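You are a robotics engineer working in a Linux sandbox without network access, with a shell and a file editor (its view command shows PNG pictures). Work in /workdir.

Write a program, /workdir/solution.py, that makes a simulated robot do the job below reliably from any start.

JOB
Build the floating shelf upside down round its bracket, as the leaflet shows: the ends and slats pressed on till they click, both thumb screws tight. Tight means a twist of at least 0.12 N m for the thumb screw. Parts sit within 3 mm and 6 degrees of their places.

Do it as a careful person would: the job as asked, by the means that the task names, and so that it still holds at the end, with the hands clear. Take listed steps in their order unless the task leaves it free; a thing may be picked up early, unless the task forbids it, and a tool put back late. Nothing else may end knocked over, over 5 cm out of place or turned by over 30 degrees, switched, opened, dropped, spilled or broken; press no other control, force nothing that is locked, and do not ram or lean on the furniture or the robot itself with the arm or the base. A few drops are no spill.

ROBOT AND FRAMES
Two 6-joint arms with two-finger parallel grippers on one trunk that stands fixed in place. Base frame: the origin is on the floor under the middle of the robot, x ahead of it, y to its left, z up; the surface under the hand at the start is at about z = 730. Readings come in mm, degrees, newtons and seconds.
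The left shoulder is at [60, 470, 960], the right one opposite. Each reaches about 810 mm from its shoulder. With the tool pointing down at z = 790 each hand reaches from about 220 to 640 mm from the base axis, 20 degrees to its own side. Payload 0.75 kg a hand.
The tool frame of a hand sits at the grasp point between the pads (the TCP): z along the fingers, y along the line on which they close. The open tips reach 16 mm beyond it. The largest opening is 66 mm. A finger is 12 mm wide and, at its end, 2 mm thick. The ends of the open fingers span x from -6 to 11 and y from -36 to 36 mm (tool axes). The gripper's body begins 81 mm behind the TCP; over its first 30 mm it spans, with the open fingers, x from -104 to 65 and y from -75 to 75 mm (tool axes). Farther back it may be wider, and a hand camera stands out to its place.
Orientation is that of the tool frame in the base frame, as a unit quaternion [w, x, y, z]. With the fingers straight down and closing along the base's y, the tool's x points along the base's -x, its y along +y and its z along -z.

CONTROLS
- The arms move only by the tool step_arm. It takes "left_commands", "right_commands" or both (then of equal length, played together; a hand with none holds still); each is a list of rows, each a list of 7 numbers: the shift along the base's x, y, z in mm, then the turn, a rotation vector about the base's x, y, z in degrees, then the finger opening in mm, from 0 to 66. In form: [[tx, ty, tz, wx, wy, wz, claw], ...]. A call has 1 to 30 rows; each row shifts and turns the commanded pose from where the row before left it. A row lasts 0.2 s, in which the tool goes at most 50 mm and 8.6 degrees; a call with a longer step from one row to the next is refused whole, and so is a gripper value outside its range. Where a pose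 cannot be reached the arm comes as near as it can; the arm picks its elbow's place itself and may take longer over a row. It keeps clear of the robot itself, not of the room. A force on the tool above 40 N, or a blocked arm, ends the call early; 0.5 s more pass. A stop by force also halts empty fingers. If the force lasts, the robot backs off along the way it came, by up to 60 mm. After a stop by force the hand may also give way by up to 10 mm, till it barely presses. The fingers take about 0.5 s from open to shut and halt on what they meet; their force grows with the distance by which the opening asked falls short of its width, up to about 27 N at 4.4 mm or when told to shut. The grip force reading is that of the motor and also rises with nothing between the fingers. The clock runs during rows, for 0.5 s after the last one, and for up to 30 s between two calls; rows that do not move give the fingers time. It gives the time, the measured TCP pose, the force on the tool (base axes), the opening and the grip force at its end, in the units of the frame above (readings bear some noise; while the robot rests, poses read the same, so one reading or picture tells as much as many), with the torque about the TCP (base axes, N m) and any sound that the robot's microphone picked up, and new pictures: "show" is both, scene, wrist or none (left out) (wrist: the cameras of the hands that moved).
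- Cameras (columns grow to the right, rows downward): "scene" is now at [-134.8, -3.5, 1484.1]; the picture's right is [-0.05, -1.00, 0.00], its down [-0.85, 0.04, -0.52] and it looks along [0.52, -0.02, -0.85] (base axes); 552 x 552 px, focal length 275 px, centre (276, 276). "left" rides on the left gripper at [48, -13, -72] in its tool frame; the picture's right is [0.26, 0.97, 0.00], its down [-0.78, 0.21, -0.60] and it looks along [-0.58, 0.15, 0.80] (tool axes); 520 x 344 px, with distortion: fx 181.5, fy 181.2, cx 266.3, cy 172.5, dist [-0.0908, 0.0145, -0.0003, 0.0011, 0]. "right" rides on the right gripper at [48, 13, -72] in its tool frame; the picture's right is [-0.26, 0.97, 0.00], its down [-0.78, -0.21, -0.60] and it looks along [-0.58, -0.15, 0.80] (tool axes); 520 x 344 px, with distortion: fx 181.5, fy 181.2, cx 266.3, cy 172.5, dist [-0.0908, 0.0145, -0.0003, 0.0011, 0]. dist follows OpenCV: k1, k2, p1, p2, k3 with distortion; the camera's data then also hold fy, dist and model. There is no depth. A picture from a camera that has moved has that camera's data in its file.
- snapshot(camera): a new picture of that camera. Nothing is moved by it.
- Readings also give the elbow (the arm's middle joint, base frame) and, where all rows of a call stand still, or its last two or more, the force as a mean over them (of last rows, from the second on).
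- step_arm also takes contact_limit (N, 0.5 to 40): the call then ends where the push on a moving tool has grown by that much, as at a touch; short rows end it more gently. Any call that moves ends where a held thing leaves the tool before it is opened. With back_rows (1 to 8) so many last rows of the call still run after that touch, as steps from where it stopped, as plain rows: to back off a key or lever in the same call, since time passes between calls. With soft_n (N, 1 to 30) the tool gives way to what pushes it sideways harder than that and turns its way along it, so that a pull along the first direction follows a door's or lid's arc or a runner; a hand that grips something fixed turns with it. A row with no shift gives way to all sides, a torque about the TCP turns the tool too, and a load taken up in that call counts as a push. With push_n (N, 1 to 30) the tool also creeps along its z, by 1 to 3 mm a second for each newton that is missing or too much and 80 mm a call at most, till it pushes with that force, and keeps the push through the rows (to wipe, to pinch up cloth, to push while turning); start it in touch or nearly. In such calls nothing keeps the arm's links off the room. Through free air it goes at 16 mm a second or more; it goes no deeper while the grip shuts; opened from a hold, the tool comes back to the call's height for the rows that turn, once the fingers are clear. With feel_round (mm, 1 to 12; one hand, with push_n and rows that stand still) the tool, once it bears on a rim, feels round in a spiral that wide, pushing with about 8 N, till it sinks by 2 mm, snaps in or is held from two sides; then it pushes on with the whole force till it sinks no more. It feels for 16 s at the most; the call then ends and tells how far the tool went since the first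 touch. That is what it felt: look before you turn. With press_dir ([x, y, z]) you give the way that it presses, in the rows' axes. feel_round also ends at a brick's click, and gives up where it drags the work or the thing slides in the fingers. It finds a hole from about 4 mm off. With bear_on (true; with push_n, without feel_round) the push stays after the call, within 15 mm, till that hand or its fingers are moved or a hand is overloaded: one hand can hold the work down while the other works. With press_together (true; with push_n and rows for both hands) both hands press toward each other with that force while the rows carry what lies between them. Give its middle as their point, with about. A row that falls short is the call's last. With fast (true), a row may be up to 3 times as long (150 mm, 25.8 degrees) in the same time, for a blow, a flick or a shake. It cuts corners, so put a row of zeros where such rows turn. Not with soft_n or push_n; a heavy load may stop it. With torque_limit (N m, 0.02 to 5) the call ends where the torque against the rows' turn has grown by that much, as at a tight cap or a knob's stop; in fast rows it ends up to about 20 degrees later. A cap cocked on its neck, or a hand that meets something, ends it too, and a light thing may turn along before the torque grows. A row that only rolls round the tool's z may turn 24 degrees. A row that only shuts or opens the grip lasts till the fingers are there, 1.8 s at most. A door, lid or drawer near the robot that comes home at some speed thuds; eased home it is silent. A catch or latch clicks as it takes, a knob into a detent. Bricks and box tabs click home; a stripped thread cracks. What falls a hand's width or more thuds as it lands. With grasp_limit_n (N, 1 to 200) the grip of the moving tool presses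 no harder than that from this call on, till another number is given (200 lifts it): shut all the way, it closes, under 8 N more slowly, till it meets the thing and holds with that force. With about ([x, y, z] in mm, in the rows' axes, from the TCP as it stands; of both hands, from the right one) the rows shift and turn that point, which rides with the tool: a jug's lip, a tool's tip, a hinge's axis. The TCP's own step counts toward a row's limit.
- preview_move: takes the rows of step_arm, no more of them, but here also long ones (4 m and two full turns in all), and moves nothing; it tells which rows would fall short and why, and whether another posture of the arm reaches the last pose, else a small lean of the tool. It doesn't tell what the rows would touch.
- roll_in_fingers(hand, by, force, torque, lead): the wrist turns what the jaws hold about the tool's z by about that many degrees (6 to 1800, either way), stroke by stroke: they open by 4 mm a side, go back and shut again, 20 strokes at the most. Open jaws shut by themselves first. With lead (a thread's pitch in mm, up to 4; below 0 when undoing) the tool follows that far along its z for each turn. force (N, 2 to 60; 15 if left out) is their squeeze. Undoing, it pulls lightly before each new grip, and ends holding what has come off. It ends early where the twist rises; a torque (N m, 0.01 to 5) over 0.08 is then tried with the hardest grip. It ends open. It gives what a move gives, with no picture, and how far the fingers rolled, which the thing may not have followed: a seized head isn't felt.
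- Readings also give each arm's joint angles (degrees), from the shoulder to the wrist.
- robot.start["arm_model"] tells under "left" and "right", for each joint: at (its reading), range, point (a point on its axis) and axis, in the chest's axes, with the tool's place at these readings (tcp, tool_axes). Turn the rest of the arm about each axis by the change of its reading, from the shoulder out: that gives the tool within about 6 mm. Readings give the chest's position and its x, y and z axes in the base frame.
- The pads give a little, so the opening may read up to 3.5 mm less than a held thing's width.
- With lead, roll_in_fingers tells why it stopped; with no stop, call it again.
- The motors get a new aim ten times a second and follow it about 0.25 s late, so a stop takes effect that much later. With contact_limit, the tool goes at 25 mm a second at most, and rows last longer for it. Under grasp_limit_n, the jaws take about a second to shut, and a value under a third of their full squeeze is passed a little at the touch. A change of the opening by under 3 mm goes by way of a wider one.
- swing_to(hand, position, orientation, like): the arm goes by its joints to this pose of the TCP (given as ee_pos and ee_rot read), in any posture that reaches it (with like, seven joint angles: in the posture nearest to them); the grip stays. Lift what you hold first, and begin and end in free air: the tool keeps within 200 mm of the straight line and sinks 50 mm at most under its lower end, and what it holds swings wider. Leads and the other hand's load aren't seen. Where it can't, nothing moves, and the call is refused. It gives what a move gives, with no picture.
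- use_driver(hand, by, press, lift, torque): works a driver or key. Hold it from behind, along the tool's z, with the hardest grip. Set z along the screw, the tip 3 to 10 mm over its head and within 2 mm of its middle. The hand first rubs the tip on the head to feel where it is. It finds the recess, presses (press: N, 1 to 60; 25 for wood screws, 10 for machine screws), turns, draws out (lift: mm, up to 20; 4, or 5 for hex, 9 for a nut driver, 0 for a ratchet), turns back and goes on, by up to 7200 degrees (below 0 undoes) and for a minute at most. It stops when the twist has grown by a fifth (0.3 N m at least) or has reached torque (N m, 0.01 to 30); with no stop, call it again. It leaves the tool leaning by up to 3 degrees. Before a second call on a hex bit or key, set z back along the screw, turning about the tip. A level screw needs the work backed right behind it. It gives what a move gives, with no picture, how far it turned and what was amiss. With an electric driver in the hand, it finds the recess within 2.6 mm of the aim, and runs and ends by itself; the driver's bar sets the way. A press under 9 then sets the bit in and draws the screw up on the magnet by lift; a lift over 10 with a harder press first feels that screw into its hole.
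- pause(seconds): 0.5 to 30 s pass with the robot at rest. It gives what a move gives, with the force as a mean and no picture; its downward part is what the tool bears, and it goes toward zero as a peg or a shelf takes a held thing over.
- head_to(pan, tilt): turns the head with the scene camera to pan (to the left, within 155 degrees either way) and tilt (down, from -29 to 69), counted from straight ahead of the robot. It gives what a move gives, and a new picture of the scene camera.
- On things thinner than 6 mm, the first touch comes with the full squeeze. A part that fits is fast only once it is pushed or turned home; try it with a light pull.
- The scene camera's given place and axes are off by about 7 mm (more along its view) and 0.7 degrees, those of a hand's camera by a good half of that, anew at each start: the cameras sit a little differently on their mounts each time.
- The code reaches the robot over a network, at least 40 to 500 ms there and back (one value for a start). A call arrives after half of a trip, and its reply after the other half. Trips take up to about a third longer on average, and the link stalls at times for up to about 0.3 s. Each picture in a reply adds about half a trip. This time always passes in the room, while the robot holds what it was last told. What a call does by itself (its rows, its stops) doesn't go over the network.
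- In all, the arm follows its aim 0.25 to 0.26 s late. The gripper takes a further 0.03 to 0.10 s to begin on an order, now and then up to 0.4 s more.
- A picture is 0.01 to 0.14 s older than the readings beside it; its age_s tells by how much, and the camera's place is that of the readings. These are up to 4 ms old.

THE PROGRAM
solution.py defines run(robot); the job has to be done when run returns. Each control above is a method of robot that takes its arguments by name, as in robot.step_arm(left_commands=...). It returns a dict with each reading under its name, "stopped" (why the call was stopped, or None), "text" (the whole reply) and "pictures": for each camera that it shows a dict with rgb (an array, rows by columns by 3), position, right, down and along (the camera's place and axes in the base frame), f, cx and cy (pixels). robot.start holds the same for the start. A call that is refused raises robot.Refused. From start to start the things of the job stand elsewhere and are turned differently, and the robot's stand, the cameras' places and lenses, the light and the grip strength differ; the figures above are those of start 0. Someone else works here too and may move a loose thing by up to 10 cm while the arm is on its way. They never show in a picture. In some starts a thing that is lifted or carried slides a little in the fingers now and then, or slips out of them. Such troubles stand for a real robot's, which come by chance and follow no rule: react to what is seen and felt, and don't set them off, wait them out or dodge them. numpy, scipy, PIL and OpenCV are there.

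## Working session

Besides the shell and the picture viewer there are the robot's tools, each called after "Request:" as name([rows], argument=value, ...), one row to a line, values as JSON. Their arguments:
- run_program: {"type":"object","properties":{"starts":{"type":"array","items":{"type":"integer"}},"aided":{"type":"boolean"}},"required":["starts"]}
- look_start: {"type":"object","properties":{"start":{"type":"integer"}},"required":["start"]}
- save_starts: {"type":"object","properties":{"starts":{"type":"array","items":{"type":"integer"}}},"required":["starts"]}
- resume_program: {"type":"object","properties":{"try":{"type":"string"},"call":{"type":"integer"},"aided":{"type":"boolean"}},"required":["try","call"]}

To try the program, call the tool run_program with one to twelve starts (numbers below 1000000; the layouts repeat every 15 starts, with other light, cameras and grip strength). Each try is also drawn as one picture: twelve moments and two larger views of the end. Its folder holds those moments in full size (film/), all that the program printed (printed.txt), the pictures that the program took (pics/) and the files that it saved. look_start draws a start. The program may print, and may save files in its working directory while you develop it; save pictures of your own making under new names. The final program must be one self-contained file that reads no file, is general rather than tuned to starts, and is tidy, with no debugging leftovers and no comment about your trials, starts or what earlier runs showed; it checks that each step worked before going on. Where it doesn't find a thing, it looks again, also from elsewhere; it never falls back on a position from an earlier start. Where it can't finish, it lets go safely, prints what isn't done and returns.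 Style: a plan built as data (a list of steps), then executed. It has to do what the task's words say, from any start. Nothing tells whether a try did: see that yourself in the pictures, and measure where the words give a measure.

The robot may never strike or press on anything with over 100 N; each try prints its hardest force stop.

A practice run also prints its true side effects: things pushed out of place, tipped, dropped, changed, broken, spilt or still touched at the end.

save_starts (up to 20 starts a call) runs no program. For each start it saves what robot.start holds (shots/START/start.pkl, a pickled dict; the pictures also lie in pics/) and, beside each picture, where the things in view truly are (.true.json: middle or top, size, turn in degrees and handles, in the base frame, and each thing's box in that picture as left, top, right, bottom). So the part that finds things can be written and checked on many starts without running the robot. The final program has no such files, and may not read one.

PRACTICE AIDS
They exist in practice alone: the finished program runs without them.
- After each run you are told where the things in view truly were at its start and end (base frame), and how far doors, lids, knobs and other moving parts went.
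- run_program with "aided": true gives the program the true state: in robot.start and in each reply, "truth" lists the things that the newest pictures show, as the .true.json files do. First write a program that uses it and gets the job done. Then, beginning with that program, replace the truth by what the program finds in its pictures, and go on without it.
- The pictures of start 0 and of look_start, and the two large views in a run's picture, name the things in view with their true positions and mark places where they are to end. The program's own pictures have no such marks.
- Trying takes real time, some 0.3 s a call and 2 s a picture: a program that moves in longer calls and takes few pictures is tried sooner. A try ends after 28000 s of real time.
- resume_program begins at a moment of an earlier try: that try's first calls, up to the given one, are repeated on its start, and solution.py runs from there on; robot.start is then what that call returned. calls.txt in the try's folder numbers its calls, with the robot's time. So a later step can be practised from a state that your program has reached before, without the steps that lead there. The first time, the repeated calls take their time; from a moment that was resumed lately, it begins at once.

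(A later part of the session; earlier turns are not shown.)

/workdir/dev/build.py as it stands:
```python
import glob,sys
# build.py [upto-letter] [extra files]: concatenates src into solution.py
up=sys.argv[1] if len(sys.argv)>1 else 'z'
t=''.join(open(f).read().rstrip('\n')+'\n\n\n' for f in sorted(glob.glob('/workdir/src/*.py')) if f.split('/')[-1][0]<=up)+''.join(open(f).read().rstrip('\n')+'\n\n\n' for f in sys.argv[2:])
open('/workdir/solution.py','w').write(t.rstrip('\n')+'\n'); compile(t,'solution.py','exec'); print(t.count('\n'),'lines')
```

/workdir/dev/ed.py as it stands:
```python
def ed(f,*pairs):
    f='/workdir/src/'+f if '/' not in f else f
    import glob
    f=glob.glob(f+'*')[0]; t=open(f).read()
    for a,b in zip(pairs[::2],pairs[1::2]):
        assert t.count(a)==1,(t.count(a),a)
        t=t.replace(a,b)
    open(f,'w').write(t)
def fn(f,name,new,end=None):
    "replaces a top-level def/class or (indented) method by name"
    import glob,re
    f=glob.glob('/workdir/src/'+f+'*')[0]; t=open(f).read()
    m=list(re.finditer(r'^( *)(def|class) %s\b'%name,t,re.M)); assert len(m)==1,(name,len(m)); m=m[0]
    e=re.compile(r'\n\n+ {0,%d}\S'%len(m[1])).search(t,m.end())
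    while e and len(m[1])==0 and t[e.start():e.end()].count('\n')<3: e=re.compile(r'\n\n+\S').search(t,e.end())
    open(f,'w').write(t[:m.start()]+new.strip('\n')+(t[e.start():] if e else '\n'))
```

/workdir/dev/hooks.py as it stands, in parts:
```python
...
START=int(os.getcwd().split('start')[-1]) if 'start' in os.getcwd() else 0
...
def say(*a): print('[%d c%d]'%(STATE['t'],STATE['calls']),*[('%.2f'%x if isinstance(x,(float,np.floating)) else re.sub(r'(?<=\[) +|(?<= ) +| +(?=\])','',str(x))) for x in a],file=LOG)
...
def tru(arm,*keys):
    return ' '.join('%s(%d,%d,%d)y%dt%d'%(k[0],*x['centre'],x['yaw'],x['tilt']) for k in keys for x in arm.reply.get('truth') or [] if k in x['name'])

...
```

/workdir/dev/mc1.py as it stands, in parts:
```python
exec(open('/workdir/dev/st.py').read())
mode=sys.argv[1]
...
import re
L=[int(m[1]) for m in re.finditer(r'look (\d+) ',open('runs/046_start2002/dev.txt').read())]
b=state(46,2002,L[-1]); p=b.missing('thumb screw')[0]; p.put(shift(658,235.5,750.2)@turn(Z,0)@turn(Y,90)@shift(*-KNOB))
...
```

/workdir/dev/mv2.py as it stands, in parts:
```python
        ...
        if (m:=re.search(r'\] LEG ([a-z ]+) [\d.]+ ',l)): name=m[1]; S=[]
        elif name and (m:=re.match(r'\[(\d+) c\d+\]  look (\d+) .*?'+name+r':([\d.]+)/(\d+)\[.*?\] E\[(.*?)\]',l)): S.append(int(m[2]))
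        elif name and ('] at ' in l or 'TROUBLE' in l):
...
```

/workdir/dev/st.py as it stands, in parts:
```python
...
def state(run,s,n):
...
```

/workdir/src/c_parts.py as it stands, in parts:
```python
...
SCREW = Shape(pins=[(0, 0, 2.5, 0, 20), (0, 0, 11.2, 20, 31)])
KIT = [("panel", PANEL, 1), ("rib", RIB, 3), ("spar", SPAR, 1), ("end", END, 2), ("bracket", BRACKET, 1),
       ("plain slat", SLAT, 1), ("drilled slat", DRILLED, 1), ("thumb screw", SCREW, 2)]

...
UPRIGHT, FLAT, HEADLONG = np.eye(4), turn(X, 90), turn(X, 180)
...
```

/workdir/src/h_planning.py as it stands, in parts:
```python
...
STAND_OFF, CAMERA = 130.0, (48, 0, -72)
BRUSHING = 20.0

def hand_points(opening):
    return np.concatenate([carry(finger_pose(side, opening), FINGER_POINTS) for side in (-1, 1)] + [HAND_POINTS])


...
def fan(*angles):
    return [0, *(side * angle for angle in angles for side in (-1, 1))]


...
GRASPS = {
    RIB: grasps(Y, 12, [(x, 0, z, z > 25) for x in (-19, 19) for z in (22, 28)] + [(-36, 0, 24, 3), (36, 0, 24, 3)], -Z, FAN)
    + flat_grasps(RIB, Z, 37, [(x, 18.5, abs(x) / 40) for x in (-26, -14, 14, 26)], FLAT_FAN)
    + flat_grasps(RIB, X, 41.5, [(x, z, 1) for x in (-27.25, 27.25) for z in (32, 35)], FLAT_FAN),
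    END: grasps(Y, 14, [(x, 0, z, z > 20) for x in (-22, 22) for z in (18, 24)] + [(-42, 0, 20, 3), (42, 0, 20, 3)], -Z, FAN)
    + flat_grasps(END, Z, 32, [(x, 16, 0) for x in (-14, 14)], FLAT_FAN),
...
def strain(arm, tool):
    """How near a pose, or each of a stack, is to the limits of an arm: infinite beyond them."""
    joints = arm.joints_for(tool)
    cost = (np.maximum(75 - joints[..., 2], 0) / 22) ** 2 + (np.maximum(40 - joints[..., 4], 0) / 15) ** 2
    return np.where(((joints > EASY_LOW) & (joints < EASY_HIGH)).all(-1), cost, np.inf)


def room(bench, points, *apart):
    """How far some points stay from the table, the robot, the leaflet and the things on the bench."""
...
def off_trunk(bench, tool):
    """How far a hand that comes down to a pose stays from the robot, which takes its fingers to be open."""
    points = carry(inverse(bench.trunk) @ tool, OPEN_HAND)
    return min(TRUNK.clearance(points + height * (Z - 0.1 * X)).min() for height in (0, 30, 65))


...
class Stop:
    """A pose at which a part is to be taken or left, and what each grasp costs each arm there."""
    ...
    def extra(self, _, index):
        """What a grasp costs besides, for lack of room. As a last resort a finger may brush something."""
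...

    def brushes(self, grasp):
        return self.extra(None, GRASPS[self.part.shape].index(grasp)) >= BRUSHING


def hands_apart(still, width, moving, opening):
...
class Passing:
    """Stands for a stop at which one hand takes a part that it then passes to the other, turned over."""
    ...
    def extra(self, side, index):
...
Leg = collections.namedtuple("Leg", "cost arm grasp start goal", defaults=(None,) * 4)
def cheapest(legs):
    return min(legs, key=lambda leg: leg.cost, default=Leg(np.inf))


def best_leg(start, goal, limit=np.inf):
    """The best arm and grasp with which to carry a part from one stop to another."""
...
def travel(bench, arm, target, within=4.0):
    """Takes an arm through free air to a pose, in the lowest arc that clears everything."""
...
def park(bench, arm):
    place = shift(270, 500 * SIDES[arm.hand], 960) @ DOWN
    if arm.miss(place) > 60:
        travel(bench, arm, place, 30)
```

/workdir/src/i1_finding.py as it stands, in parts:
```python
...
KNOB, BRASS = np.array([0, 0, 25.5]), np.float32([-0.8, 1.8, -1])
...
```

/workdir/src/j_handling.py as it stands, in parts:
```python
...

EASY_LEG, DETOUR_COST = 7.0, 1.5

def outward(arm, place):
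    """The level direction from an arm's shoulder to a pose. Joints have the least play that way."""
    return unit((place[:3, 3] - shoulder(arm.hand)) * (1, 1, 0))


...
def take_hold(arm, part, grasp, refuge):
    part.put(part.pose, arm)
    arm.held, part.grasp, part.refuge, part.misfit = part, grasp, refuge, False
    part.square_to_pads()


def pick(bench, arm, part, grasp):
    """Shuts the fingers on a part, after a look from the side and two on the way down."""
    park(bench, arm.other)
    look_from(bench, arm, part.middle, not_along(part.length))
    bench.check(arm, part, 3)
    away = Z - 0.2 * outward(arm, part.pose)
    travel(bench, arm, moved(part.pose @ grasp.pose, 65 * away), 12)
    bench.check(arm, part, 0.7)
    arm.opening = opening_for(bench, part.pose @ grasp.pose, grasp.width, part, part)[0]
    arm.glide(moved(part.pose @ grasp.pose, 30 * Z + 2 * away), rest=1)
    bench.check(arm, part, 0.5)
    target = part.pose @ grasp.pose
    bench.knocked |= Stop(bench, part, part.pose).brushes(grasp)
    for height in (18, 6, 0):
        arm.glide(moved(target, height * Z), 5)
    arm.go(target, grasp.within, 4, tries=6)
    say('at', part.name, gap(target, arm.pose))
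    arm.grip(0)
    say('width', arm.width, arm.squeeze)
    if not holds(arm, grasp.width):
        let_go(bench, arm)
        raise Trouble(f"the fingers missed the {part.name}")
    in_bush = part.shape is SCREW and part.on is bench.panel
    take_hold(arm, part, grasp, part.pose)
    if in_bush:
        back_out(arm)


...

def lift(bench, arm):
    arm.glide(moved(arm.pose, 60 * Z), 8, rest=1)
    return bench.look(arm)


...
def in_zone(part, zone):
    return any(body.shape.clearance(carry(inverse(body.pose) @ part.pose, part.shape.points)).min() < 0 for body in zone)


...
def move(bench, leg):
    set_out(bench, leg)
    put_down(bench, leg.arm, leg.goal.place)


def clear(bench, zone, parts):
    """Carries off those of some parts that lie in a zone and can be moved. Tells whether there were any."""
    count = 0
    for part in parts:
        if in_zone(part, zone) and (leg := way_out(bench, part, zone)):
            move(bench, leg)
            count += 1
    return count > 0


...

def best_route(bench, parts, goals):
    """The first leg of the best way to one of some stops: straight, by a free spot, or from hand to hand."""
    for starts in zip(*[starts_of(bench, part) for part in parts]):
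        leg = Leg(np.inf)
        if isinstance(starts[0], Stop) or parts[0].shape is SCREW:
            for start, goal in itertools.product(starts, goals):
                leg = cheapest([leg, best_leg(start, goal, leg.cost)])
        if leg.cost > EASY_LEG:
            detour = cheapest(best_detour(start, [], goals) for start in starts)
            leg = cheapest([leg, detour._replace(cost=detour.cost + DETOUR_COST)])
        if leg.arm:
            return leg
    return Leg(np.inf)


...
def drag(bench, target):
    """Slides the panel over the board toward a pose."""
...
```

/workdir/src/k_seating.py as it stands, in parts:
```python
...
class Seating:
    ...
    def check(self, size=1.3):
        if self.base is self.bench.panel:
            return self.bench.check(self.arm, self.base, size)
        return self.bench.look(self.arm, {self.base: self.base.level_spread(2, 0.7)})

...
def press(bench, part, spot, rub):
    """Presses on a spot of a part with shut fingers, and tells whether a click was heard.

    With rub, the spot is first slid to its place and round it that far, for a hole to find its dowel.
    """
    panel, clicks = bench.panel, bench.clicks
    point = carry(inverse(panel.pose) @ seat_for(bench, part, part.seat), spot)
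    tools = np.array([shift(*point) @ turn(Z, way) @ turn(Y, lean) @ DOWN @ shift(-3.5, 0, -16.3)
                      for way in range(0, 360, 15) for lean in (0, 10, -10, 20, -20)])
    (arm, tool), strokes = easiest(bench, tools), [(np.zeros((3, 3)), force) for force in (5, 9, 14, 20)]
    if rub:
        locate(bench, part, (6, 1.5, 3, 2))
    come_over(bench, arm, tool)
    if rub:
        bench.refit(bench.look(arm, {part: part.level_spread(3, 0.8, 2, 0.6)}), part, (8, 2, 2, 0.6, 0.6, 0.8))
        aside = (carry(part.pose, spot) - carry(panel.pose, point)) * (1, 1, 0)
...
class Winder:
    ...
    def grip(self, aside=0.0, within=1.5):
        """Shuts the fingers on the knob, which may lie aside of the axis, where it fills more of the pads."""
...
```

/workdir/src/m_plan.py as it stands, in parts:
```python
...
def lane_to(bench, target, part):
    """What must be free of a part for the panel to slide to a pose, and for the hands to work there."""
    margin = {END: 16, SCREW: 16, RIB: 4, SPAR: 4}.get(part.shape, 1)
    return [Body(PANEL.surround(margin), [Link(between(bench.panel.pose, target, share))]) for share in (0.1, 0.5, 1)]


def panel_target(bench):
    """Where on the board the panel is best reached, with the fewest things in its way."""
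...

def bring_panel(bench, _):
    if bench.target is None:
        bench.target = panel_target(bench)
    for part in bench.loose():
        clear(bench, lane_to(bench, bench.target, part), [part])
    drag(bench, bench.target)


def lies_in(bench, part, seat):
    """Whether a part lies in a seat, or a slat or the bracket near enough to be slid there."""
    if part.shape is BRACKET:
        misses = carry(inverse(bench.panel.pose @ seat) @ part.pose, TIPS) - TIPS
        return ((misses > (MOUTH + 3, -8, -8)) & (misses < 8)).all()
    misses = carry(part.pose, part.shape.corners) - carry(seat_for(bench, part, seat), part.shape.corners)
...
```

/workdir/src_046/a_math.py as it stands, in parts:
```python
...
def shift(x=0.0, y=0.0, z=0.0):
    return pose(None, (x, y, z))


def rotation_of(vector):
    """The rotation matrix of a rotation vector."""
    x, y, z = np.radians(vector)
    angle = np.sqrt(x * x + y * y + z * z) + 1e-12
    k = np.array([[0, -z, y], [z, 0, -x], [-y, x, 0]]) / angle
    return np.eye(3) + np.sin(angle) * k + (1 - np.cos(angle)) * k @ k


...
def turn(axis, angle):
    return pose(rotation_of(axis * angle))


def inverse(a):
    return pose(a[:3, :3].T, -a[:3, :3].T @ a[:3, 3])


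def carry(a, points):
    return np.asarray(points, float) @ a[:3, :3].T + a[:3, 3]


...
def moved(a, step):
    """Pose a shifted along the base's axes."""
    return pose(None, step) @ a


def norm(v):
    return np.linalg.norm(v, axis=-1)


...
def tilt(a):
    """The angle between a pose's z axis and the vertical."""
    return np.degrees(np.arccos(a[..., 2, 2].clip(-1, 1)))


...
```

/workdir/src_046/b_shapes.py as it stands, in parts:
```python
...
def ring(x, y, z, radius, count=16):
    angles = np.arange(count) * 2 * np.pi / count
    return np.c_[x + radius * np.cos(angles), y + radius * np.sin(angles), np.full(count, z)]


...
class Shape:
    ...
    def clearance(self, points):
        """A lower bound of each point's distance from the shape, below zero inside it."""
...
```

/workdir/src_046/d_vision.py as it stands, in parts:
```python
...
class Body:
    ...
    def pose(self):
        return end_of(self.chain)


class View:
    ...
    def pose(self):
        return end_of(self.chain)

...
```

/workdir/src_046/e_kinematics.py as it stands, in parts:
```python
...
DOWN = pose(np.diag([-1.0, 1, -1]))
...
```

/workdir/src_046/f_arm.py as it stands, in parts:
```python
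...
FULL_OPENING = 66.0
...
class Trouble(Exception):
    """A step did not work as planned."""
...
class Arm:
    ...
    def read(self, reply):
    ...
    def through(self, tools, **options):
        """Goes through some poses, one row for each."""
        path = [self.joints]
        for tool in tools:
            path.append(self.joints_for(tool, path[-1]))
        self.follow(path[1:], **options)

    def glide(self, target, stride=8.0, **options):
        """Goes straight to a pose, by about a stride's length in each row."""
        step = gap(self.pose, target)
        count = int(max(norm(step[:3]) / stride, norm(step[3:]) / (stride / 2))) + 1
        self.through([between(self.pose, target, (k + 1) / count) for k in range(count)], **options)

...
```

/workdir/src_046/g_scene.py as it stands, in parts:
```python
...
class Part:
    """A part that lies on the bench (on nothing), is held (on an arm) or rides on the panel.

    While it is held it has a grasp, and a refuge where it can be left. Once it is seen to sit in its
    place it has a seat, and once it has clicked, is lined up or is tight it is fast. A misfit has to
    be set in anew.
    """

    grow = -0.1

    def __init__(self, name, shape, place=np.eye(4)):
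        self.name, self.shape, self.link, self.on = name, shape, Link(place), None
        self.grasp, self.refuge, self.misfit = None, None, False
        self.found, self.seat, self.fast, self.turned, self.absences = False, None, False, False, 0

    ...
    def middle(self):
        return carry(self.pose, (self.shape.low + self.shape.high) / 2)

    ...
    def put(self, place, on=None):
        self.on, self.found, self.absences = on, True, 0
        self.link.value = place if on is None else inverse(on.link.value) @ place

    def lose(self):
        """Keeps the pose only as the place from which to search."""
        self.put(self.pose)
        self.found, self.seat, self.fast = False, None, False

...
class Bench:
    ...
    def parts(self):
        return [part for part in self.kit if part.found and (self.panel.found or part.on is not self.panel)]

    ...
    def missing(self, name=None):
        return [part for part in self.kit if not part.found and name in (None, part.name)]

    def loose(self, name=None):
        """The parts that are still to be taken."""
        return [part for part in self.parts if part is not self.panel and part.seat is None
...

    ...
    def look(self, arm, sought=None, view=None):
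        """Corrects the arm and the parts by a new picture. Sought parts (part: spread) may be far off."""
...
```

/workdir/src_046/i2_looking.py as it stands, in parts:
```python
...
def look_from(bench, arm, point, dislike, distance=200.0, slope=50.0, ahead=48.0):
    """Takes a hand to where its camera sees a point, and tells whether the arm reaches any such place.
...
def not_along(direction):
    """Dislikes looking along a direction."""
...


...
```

```bash
cd /workdir && export OMP_NUM_THREADS=1 OPENBLAS_NUM_THREADS=1 && cat > /tmp/e1.py <<'EOF'
exec(open('/workdir/dev/ed.py').read())
ed('j_','''    """Shuts the fingers on a part, after a look from the side and two on the way down."""
    park(bench, arm.other)
    look_from(bench, arm, part.middle, not_along(part.length))
    bench.check(arm, part, 3)
    away = Z - 0.2 * outward(arm, part.pose)
    travel(bench, arm, moved(part.pose @ grasp.pose, 65 * away), 12)
    bench.check(arm, part, 0.7)
''','''    """Shuts the fingers on a part, after a look from the side and two on the way down.

    A shift along its length shows only from the side, so a part that has moved is seen from there again.
    """
    park(bench, arm.other)
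    for _ in range(3):
        look_from(bench, arm, part.middle, not_along(part.length))
        bench.check(arm, part, 3)
        seen, away = carry(part.pose, part.shape.corners), Z - 0.2 * outward(arm, part.pose)
        travel(bench, arm, moved(part.pose @ grasp.pose, 65 * away), 12)
        bench.check(arm, part, 0.7)
        if norm(carry(part.pose, part.shape.corners) - seen).max() < 4:
            break
    tightness = Stop(bench, part, part.pose).extra(None, GRASPS[part.shape].index(grasp))
    if tightness == np.inf:
        raise Trouble(f"there is no room for the fingers round the {part.name}")
    bench.knocked |= tightness >= BRUSHING
''','''    bench.knocked |= Stop(bench, part, part.pose).brushes(grasp)
''','',
'''    arm.held, part.grasp, part.refuge, part.misfit = part, grasp, refuge, False
''','''    arm.held, part.grasp, part.refuge, part.misfit, part.stuck = part, grasp, refuge, False, False
''',
'''def lift(bench, arm):
    arm.glide(moved(arm.pose, 60 * Z), 8, rest=1)
''','''def draw_in(bench, arm):
    """Takes the held part away from the table's edge, as low as there is room."""
    points = np.r_[carry(arm.pose, hand_points(arm.width)), carry(arm.held.pose, arm.held.shape.points)]
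    for height, angle in itertools.product((10, 20, 30, 40), fan(20, 40, 55)):
        way = rotation_of(angle * Z) @ bench.board.pose[:3, 1] * -80
        steps = height * Z + np.outer(np.linspace(0, 1, 11), way)
        tools = np.array([moved(arm.pose, step) for step in steps])
        if strain(arm, tools).max() < np.inf and min(room(bench, points + step) for step in steps[1:]) > 4:
            arm.through([moved(arm.pose, share * height * Z) for share in np.linspace(0, 1, 2 + height // 10)[1:-1]] + list(tools))
            return


def lift(bench, arm):
    """Raises the held part and looks at it. A screw that fell near the table's edge would roll off."""
    top = arm.pose[2, 3] + 60
    if arm.held.shape is SCREW and carry(inverse(bench.board.pose), arm.held.middle)[1] > BRINK:
        draw_in(bench, arm)
    arm.glide(moved(arm.pose, (top - arm.pose[2, 3]) * Z), 8, rest=1)
''','EASY_LEG, DETOUR_COST = 7.0, 1.5','EASY_LEG, DETOUR_COST, BRINK = 7.0, 1.5, 340.0',
'''def best_route(''','''def pushes(bench, part):
    """Ways to push a part with shut fingers: a cost, the arm, the tool's first pose and the stroke."""
    points, hand = carry(part.pose, part.shape.points), hand_points(0)
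    floor, steps = points[:, 2].min(), np.arange(0, 200, 2)[:, None]
    points = points[points[:, 2] > floor + 3]
    for way, height in itertools.product(ring(0, 0, 0, 1, 16), (3, 7, 12)):
        spots = np.r_[part.middle[:2], floor + height] - steps * way
        near = part.shape.clearance(carry(inverse(part.pose), spots))
        rooms = [room(bench, points + reach * way + 9 * Z * (reach == 35), part) for reach in (10, 20, 30, 35)]
        if near.min() < 0 and min(rooms) > -1:
            start = spots[np.flatnonzero(near < 12).max()]
            goal = carry(inverse(bench.board.pose), part.middle + 35 * way)
            tools = np.array([shift(*start) @ turn(Z, roll) @ turn(Y, lean) @ DOWN @ FINGER_TIPS
                              for roll in range(0, 360, 30) for lean in (0, 20, -20)])
            for arm in bench.arms:
                costs = strain(arm, tools) + strain(arm, shift(*45 * way) @ tools)
                for k in np.argsort(costs)[:min(np.isfinite(costs).sum(), 8)]:
                    held = carry(tools[k], hand)
                    free = min(room(bench, held), *(room(bench, held + reach * way, part) for reach in (15, 30, 45)))
                    if free > 1 and off_trunk(bench, tools[k]) > 0.3:
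                        cost = costs[k] + 6 / free + norm(goal * (2, 1, 0)) / 12 - min(rooms[-1], 12) / 2
                        yield cost + bench.random.uniform(0, 3), arm, tools[k], 45 * way


def nudge(bench, part):
    """Pushes a part that no hand can take toward free room, so that it comes to lie otherwise."""
    if push := min(pushes(bench, part), key=lambda push: push[0], default=None):
        _, arm, tool, stroke = push
        say('NUDGE', part.name, _, arm.hand, tool[:3, 3], stroke, tru(arm, part.name[:4]))
        park(bench, arm.other)
        travel(bench, arm, moved(tool, 60 * Z), 8)
        bench.look(arm)
        arm.grip(0)
        for place, stride in ((moved(tool, 15 * Z), 6), (tool, 3), (moved(tool, stroke), 3), (moved(tool, 0.8 * stroke + 60 * Z), 6)):
            arm.glide(place, stride)
        arm.grip(FULL_OPENING)


def best_route(''',
'''            for part in parts:
                part.lose()
            raise Trouble(f"no hand''','''            if parts[0].stuck:
                nudge(bench, parts[0])
            for part in parts:
                part.lose()
                part.stuck = True
            raise Trouble(f"no hand''')
ed('h_','''
    def brushes(self, grasp):
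        return self.extra(None, GRASPS[self.part.shape].index(grasp)) >= BRUSHING
''','','BRUSHING = 20.0','BRUSHING, FINGER_TIPS = 20.0, shift(-3.5, 0, -16.3)')
ed('k_','DOWN @ shift(-3.5, 0, -16.3)','DOWN @ FINGER_TIPS')
ed('g_','self.grasp, self.refuge, self.misfit = None, None, False','self.grasp, self.refuge, self.misfit, self.stuck = None, None, False, False',
'''be set in anew.
''','''be set in anew. It is stuck once no hand could take it.
''')
fn('m_','bring_panel','''
def bring_panel(bench, _):
    """Clears the panel's way and slides it. What could not be cleared is pushed along, and sought anew."""
    if bench.target is None:
        bench.target = panel_target(bench)
    lanes = {part: lane_to(bench, bench.target, part) for part in bench.loose()}
    for part, lane in lanes.items():
        clear(bench, lane, [part])
    drag(bench, bench.target)
    for part, lane in lanes.items():
        if in_zone(part, lane):
            part.lose()
''')
EOF
python /tmp/e1.py; cat >> dev/hooks.py <<'EOF'

# ---- practice only: starts 4000..4499 lay a slat on its back; 4500..4999 pretend that some parts cannot be taken
if 4000<=START<5000:
    _fetch=fetch; DID={}
    def fetch(bench,name,seat,lift_by=0.0):
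        if START<4500 and name==('plain slat','drilled slat')[START%2] and not DID:
            DID[1]=1; p=bench.loose(name)[0]; start=Passing(Stop(bench,p,p.pose)); legs=[]
            for x in (-128,-140):
                for y in (-20,20,60):
                    for h in (90,270):
                        P=bench.board.pose@shift(x,y,6)@turn(Z,h)@HEADLONG
                        if room(bench,carry(P,p.shape.points)+4*Z,p)>1: legs.append(best_leg(start,Stop(bench,p,P)))
            leg=cheapest(legs); say('FLIP',leg.cost)
            if leg.arm: move(bench,leg); p.lose(); raise Trouble('flipped on purpose')
        return _fetch(bench,name,seat,lift_by)
    _route=best_route
    def best_route(bench,parts,goals):
        if START>=4500 and parts and parts[0].name in('thumb screw','spar','end') and DID.get(parts[0].name,0)<1: return Leg(np.inf)
        return _route(bench,parts,goals)
    _nudge=nudge
    def nudge(bench,part): DID[part.name]=1; _nudge(bench,part); say('NUDGED',tru(bench.left,part.name[:4]))
    if START>=4500:
        def make_room(bench,part): return False
EOF
python dev/build.py z dev/hooks.py; cat > dev/mc2.py <<'EOF'
exec(open('/workdir/dev/st.py').read())
import re
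L=[int(m[1]) for m in re.finditer(r'look (\d+) ',open('runs/046_start2002/dev.txt').read())]
b=state(46,2002,L[-1]); p=b.missing('thumb screw')[0]
for x,y,fl,a in [(90,20,739,83),(192,304,730,298),(78,221,739,45),(194,298,730,117),(107,68,739,14),(174,295,739,118),(90,69,739,171),(186,265,730,106),(183,335,730,0),(183,335,730,30)]:
    spot=carry(b.board.pose,(x,y,0)); p.put(shift(*spot[:2],fl+11.2)@turn(Z,a)@turn(Y,90)@shift(*-KNOB))
    t=time.process_time(); A=list(pushes(b,p)); t=time.process_time()-t
    if A: c,arm,tool,st=min(A,key=lambda a:a[0]); print(x,y,a,len(A),'%.1fs'%t,round(c,1),arm.hand,st.round(),(tool@inverse(FINGER_TIPS))[:3,3]-p.middle,tilt(tool))
    else: print(x,y,a,'none %.1fs'%t)
EOF
timeout 500 python dev/mc2.py
```

```text
3156 lines
90 20 83 none 0.6s
192 304 298 1 0.2s 42.4 left [ -0. -45.   0.] [ 0.   30.    1.01] 160.00000000000057
78 221 45 7 0.6s 20.5 left [-42.  17.   0.] [22.17 -9.18  1.01] 160.00000000000057
194 298 117 none 0.1s
107 68 14 none 0.1s
174 295 118 1 0.1s 45.3 left [17. 42.  0.] [ -6.89 -16.63   1.01] 160.00000000000057
90 69 171 none 0.2s
186 265 106 none 0.1s
183 335 0 none 0.3s
183 335 30 none 0.2s
```

```bash
cd /workdir; ls; wc -l src/*; cat dev/hooks.py; cat dev/build.py
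```

```text
dev
pics
runs
shots
solution.py
src
src_038
src_040
src_041
src_043b
src_044
src_045
src_046
src_old1
start0
   122 src/a_math.py
   126 src/b_shapes.py
    52 src/c_parts.py
   245 src/d_vision.py
    61 src/e_kinematics.py
   192 src/f_arm.py
   204 src/g_scene.py
   336 src/h_planning.py
   433 src/i1_finding.py
   163 src/i2_looking.py
   317 src/j_handling.py
   499 src/k_seating.py
   261 src/m_plan.py
  3011 total
import pickle,os,time,traceback
np.set_printoptions(precision=2,suppress=True,linewidth=220)
START=int(os.getcwd().split('start')[-1]) if 'start' in os.getcwd() else 0
LOG=open('dev.txt','w',buffering=1) if 'start' in os.getcwd() else None
STATE={'t':0,'n':0,'calls':0}
def NOTE(*a): pass
def say(*a): print('[%d c%d]'%(STATE['t'],STATE['calls']),*[('%.2f'%x if isinstance(x,(float,np.floating)) else re.sub(r'(?<=\[) +|(?<= ) +| +(?=\])','',str(x))) for x in a],file=LOG)
def _draw(view,s=1.5):
    im=cv2.resize(np.ascontiguousarray(view.rgb[...,::-1]),None,fx=s,fy=s,interpolation=cv2.INTER_CUBIC)
    for m in gather([view],None,2,4):
        hit=(m.strength*np.exp(-.5*(m.offsets/.9)**4)).max(1)
        for p,h in zip(m.pixels,hit): cv2.circle(im,tuple(np.int32(((p+.5)*s-.5)*16)),12,(0,255,0) if h>.3 else (255,0,255),-1,cv2.LINE_AA,4)
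    return np.ascontiguousarray(im[::-1,::-1]) if view.rgb.shape[0]!=view.rgb.shape[1] else im
_look=Bench.look
def _hook_look(self,arm,sought=None,*a,**k):
    t=time.process_time(); before=arm.pose; old={p:p.link.value for p in self.bodies}; v=_look(self,arm,sought,*a,**k); t=time.process_time()-t
    STATE['n']+=1; n=STATE['n']; im=_draw(v); cv2.putText(im,'%d t%d %s'%(n,STATE['t'],arm.hand),(4,14),0,.5,(0,255,255),1); cv2.imwrite('v%03d.jpg'%n,im)
    txt=' '.join('%s:%.2f/%d%s'%(p.name,*agreement([v],p),str(gap(old[p],p.link.value).round(1))+_terr(p)) for p in dict.fromkeys([*(sought or {}),*([arm.held] if arm.held else [])]) if p in old)
    txt+=''.join(' ABS:%s%d'%(p.name[:4],p.absences) for p in self.unsteady() if p.absences)
    say('  look',n,arm.hand[0],'%.1fs'%t,gap(before,arm.pose).round(1),'P%.2f/%d B%.2f/%d'%(*agreement([v],self.panel),*agreement([v],self.board)),txt)
    pickle.dump(dict(rgb=v.rgb,focal=v.focal,centre=v.centre,dist=v.dist,tool=arm.pose,mount=arm.mount.value,width=arm.width,hand=arm.hand,truth=STATE.get('truth'),old=[old.get(p) for p in self.parts],board=self.board.pose,block=self.block.pose,joints=arm.joints,errors=arm.errors,parts=[(p.name,p.pose,'arm' if isinstance(p.on,Arm) else p.on and p.on.name) for p in self.parts]),open('v%03d.pkl'%n,'wb'))
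    return v
Bench.look=_hook_look
CL=[]; _call=Arm.call
def _hook_call(self,control,**o):
    q=self.joints; r=_call(self,control,**o); CL.append((self.hand,control,o,q,self.joints,self.aim,self.wound,self.held and self.held.name,r['stopped'],r.get(self.hand+'_force'))); len(CL)%200 or pickle.dump(CL,open('cl.pkl','wb')); STATE['t']=r['t']; STATE['calls']+=1
    extra=[l for l in r['text'].split('\n') if not any(l.startswith(k) for k in ('t:','left_','right_','left j','right j','chest','head pan','truth'))]
    extra=[l for l in extra if not l.startswith('stops so far')]
    if extra or r['stopped']: say('  >>',control,' | '.join(extra)[:300])
    return r
Arm.call=_hook_call
_view=Bench.view
class _Tap:
    def __init__(s,r): s.r=r
    def snapshot(s,**k): x=s.r.snapshot(**k); STATE['truth']=x.get('truth') or []; return x
def _hook_view(self,arm):
    STATE['calls']+=1; r=self.robot; self.robot=_Tap(r)
    try: return _view(self,arm)
    finally: self.robot=r
def _terr(p):
    T=[x for x in STATE.get('truth',[]) if dict(slat='plain',end='end piece').get(p.name,p.name) in x['name'] and p.name not in('board','block')]
    if not T: return ''
    x=min(T,key=lambda x:norm(p.middle-x['centre'])); tilt=np.degrees(np.arccos(np.clip(p.pose[2,2],-1,1)))
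    return ' E%s t%.1f/%d'%(str((p.middle-x['centre']).round(1)),tilt,x['tilt'])
Bench.view=_hook_view
def tru(arm,*keys):
    return ' '.join('%s(%d,%d,%d)y%dt%d'%(k[0],*x['centre'],x['yaw'],x['tilt']) for k in keys for x in arm.reply.get('truth') or [] if k in x['name'])

_run=run
def run(robot):
    t=time.process_time()
    try: _run(robot)
    except Exception: say('CRASH',traceback.format_exc())
    say('END cpu',time.process_time()-t)

# ---- practice only: starts 1000..1999 let parts fall on purpose
if 1000<=START<2000:
    _rng=np.random.default_rng(START); _take=take_hold; _follow=Arm.follow; DOOM={'n':0}
    def take_hold(arm,part,grasp,refuge):
        _take(arm,part,grasp,refuge)
        if part.name!='panel' and DOOM['n']<5 and _rng.random()<(0.45 if 'slat' in part.name or 'screw' in part.name or part.name in('bracket','spar') else 0.2): DOOM['t']=STATE['t']+_rng.uniform(1,13); DOOM['part']=part
        else: DOOM['part']=None
    def _doomed_follow(self,path,rest=0,push=None,**o):
        if self.held and self.held is DOOM.get('part') and STATE['t']+0.2*len(path)+0.5>DOOM['t']:
            DOOM['part']=None
            if push is None and not np.isnan(path).any():
                k=int(np.clip((DOOM['t']-STATE['t'])/0.2,1,len(path))); _follow(self,path[:k]); DOOM['n']+=1
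                say('DROP',self.held.name,self.held.middle)
                self.grip(min(self.width+12,66)); self.send([],rest=3); self.grip(0); self.start_afresh()
                raise Trouble('dropped on purpose')
        return _follow(self,path,rest,push,**o)
    Arm.follow=_doomed_follow

# ---- practice only: starts 2000..2999 turn a screw into its bush's thread before it is backed out
if 2000<=START<3000:
    _back=back_out
    def back_out(arm):
        tools=[tool_for(arm,arm.held.pose@turn(Z,-a)) for a in (3,6,9,9)]
        if all(strain(arm,t)<np.inf for t in tools): arm.through(tools,push=load(arm,-1*Z,arm.held.middle))
        say('TWISTED',tru(arm,'screw','panel')); _back(arm)

# ---- practice only: starts 3000..3999 leave the bracket short; 3500+ hide that from the look; 3750+ from the push too
if 3000<=START<4000:
    _home=Threading.slides_home; DID={}
    def _short(self):
        ok=_home(self)
        if ok and not DID:
            DID['x']=1; x,lag=[(-6,0),(-2,5),(3,0),(-14,2)][START%4] if START<3500 else (-5.5,0)
            self.arm.glide(self.tool(x-MOUTH,lag=lag),1.5,rest=1); say('SHORT',x,lag,tru(self.arm,'bracket','panel'))
        return ok
    Threading.slides_home=_short
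    if START>=3500:
        _lined=lined_up
        def lined_up(bench): _lined(bench); return True
    if 3500<=START<3750:
        _press=press
        def press(bench,part,*a):
            r=_press(bench,part,*a)
            if part.shape is DRILLED and r and 'y' not in DID: DID['y']=1; bench.bracket.fast=False
            return r

# ---- practice only: starts 4000..4499 lay a slat on its back; 4500..4999 pretend that some parts cannot be taken
if 4000<=START<5000:
    _fetch=fetch; DID={}
    def fetch(bench,name,seat,lift_by=0.0):
        if START<4500 and name==('plain slat','drilled slat')[START%2] and not DID:
            DID[1]=1; p=bench.loose(name)[0]; start=Passing(Stop(bench,p,p.pose)); legs=[]
            for x in (-128,-140):
                for y in (-20,20,60):
                    for h in (90,270):
                        P=bench.board.pose@shift(x,y,6)@turn(Z,h)@HEADLONG
                        if room(bench,carry(P,p.shape.points)+4*Z,p)>1: legs.append(best_leg(start,Stop(bench,p,P)))
            leg=cheapest(legs); say('FLIP',leg.cost)
            if leg.arm: move(bench,leg); p.lose(); raise Trouble('flipped on purpose')
        return _fetch(bench,name,seat,lift_by)
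    _route=best_route
    def best_route(bench,parts,goals):
        if START>=4500 and parts and parts[0].name in('thumb screw','spar','end') and DID.get(parts[0].name,0)<1: return Leg(np.inf)
        return _route(bench,parts,goals)
    _nudge=nudge
    def nudge(bench,part): DID[part.name]=1; _nudge(bench,part); say('NUDGED',tru(bench.left,part.name[:4]))
    if START>=4500:
        def make_room(bench,part): return False
import glob,sys
# build.py [upto-letter] [extra files]: concatenates src into solution.py
up=sys.argv[1] if len(sys.argv)>1 else 'z'
t=''.join(open(f).read().rstrip('\n')+'\n\n\n' for f in sorted(glob.glob('/workdir/src/*.py')) if f.split('/')[-1][0]<=up)+''.join(open(f).read().rstrip('\n')+'\n\n\n' for f in sys.argv[2:])
open('/workdir/solution.py','w').write(t.rstrip('\n')+'\n'); compile(t,'solution.py','exec'); print(t.count('\n'),'lines')
```

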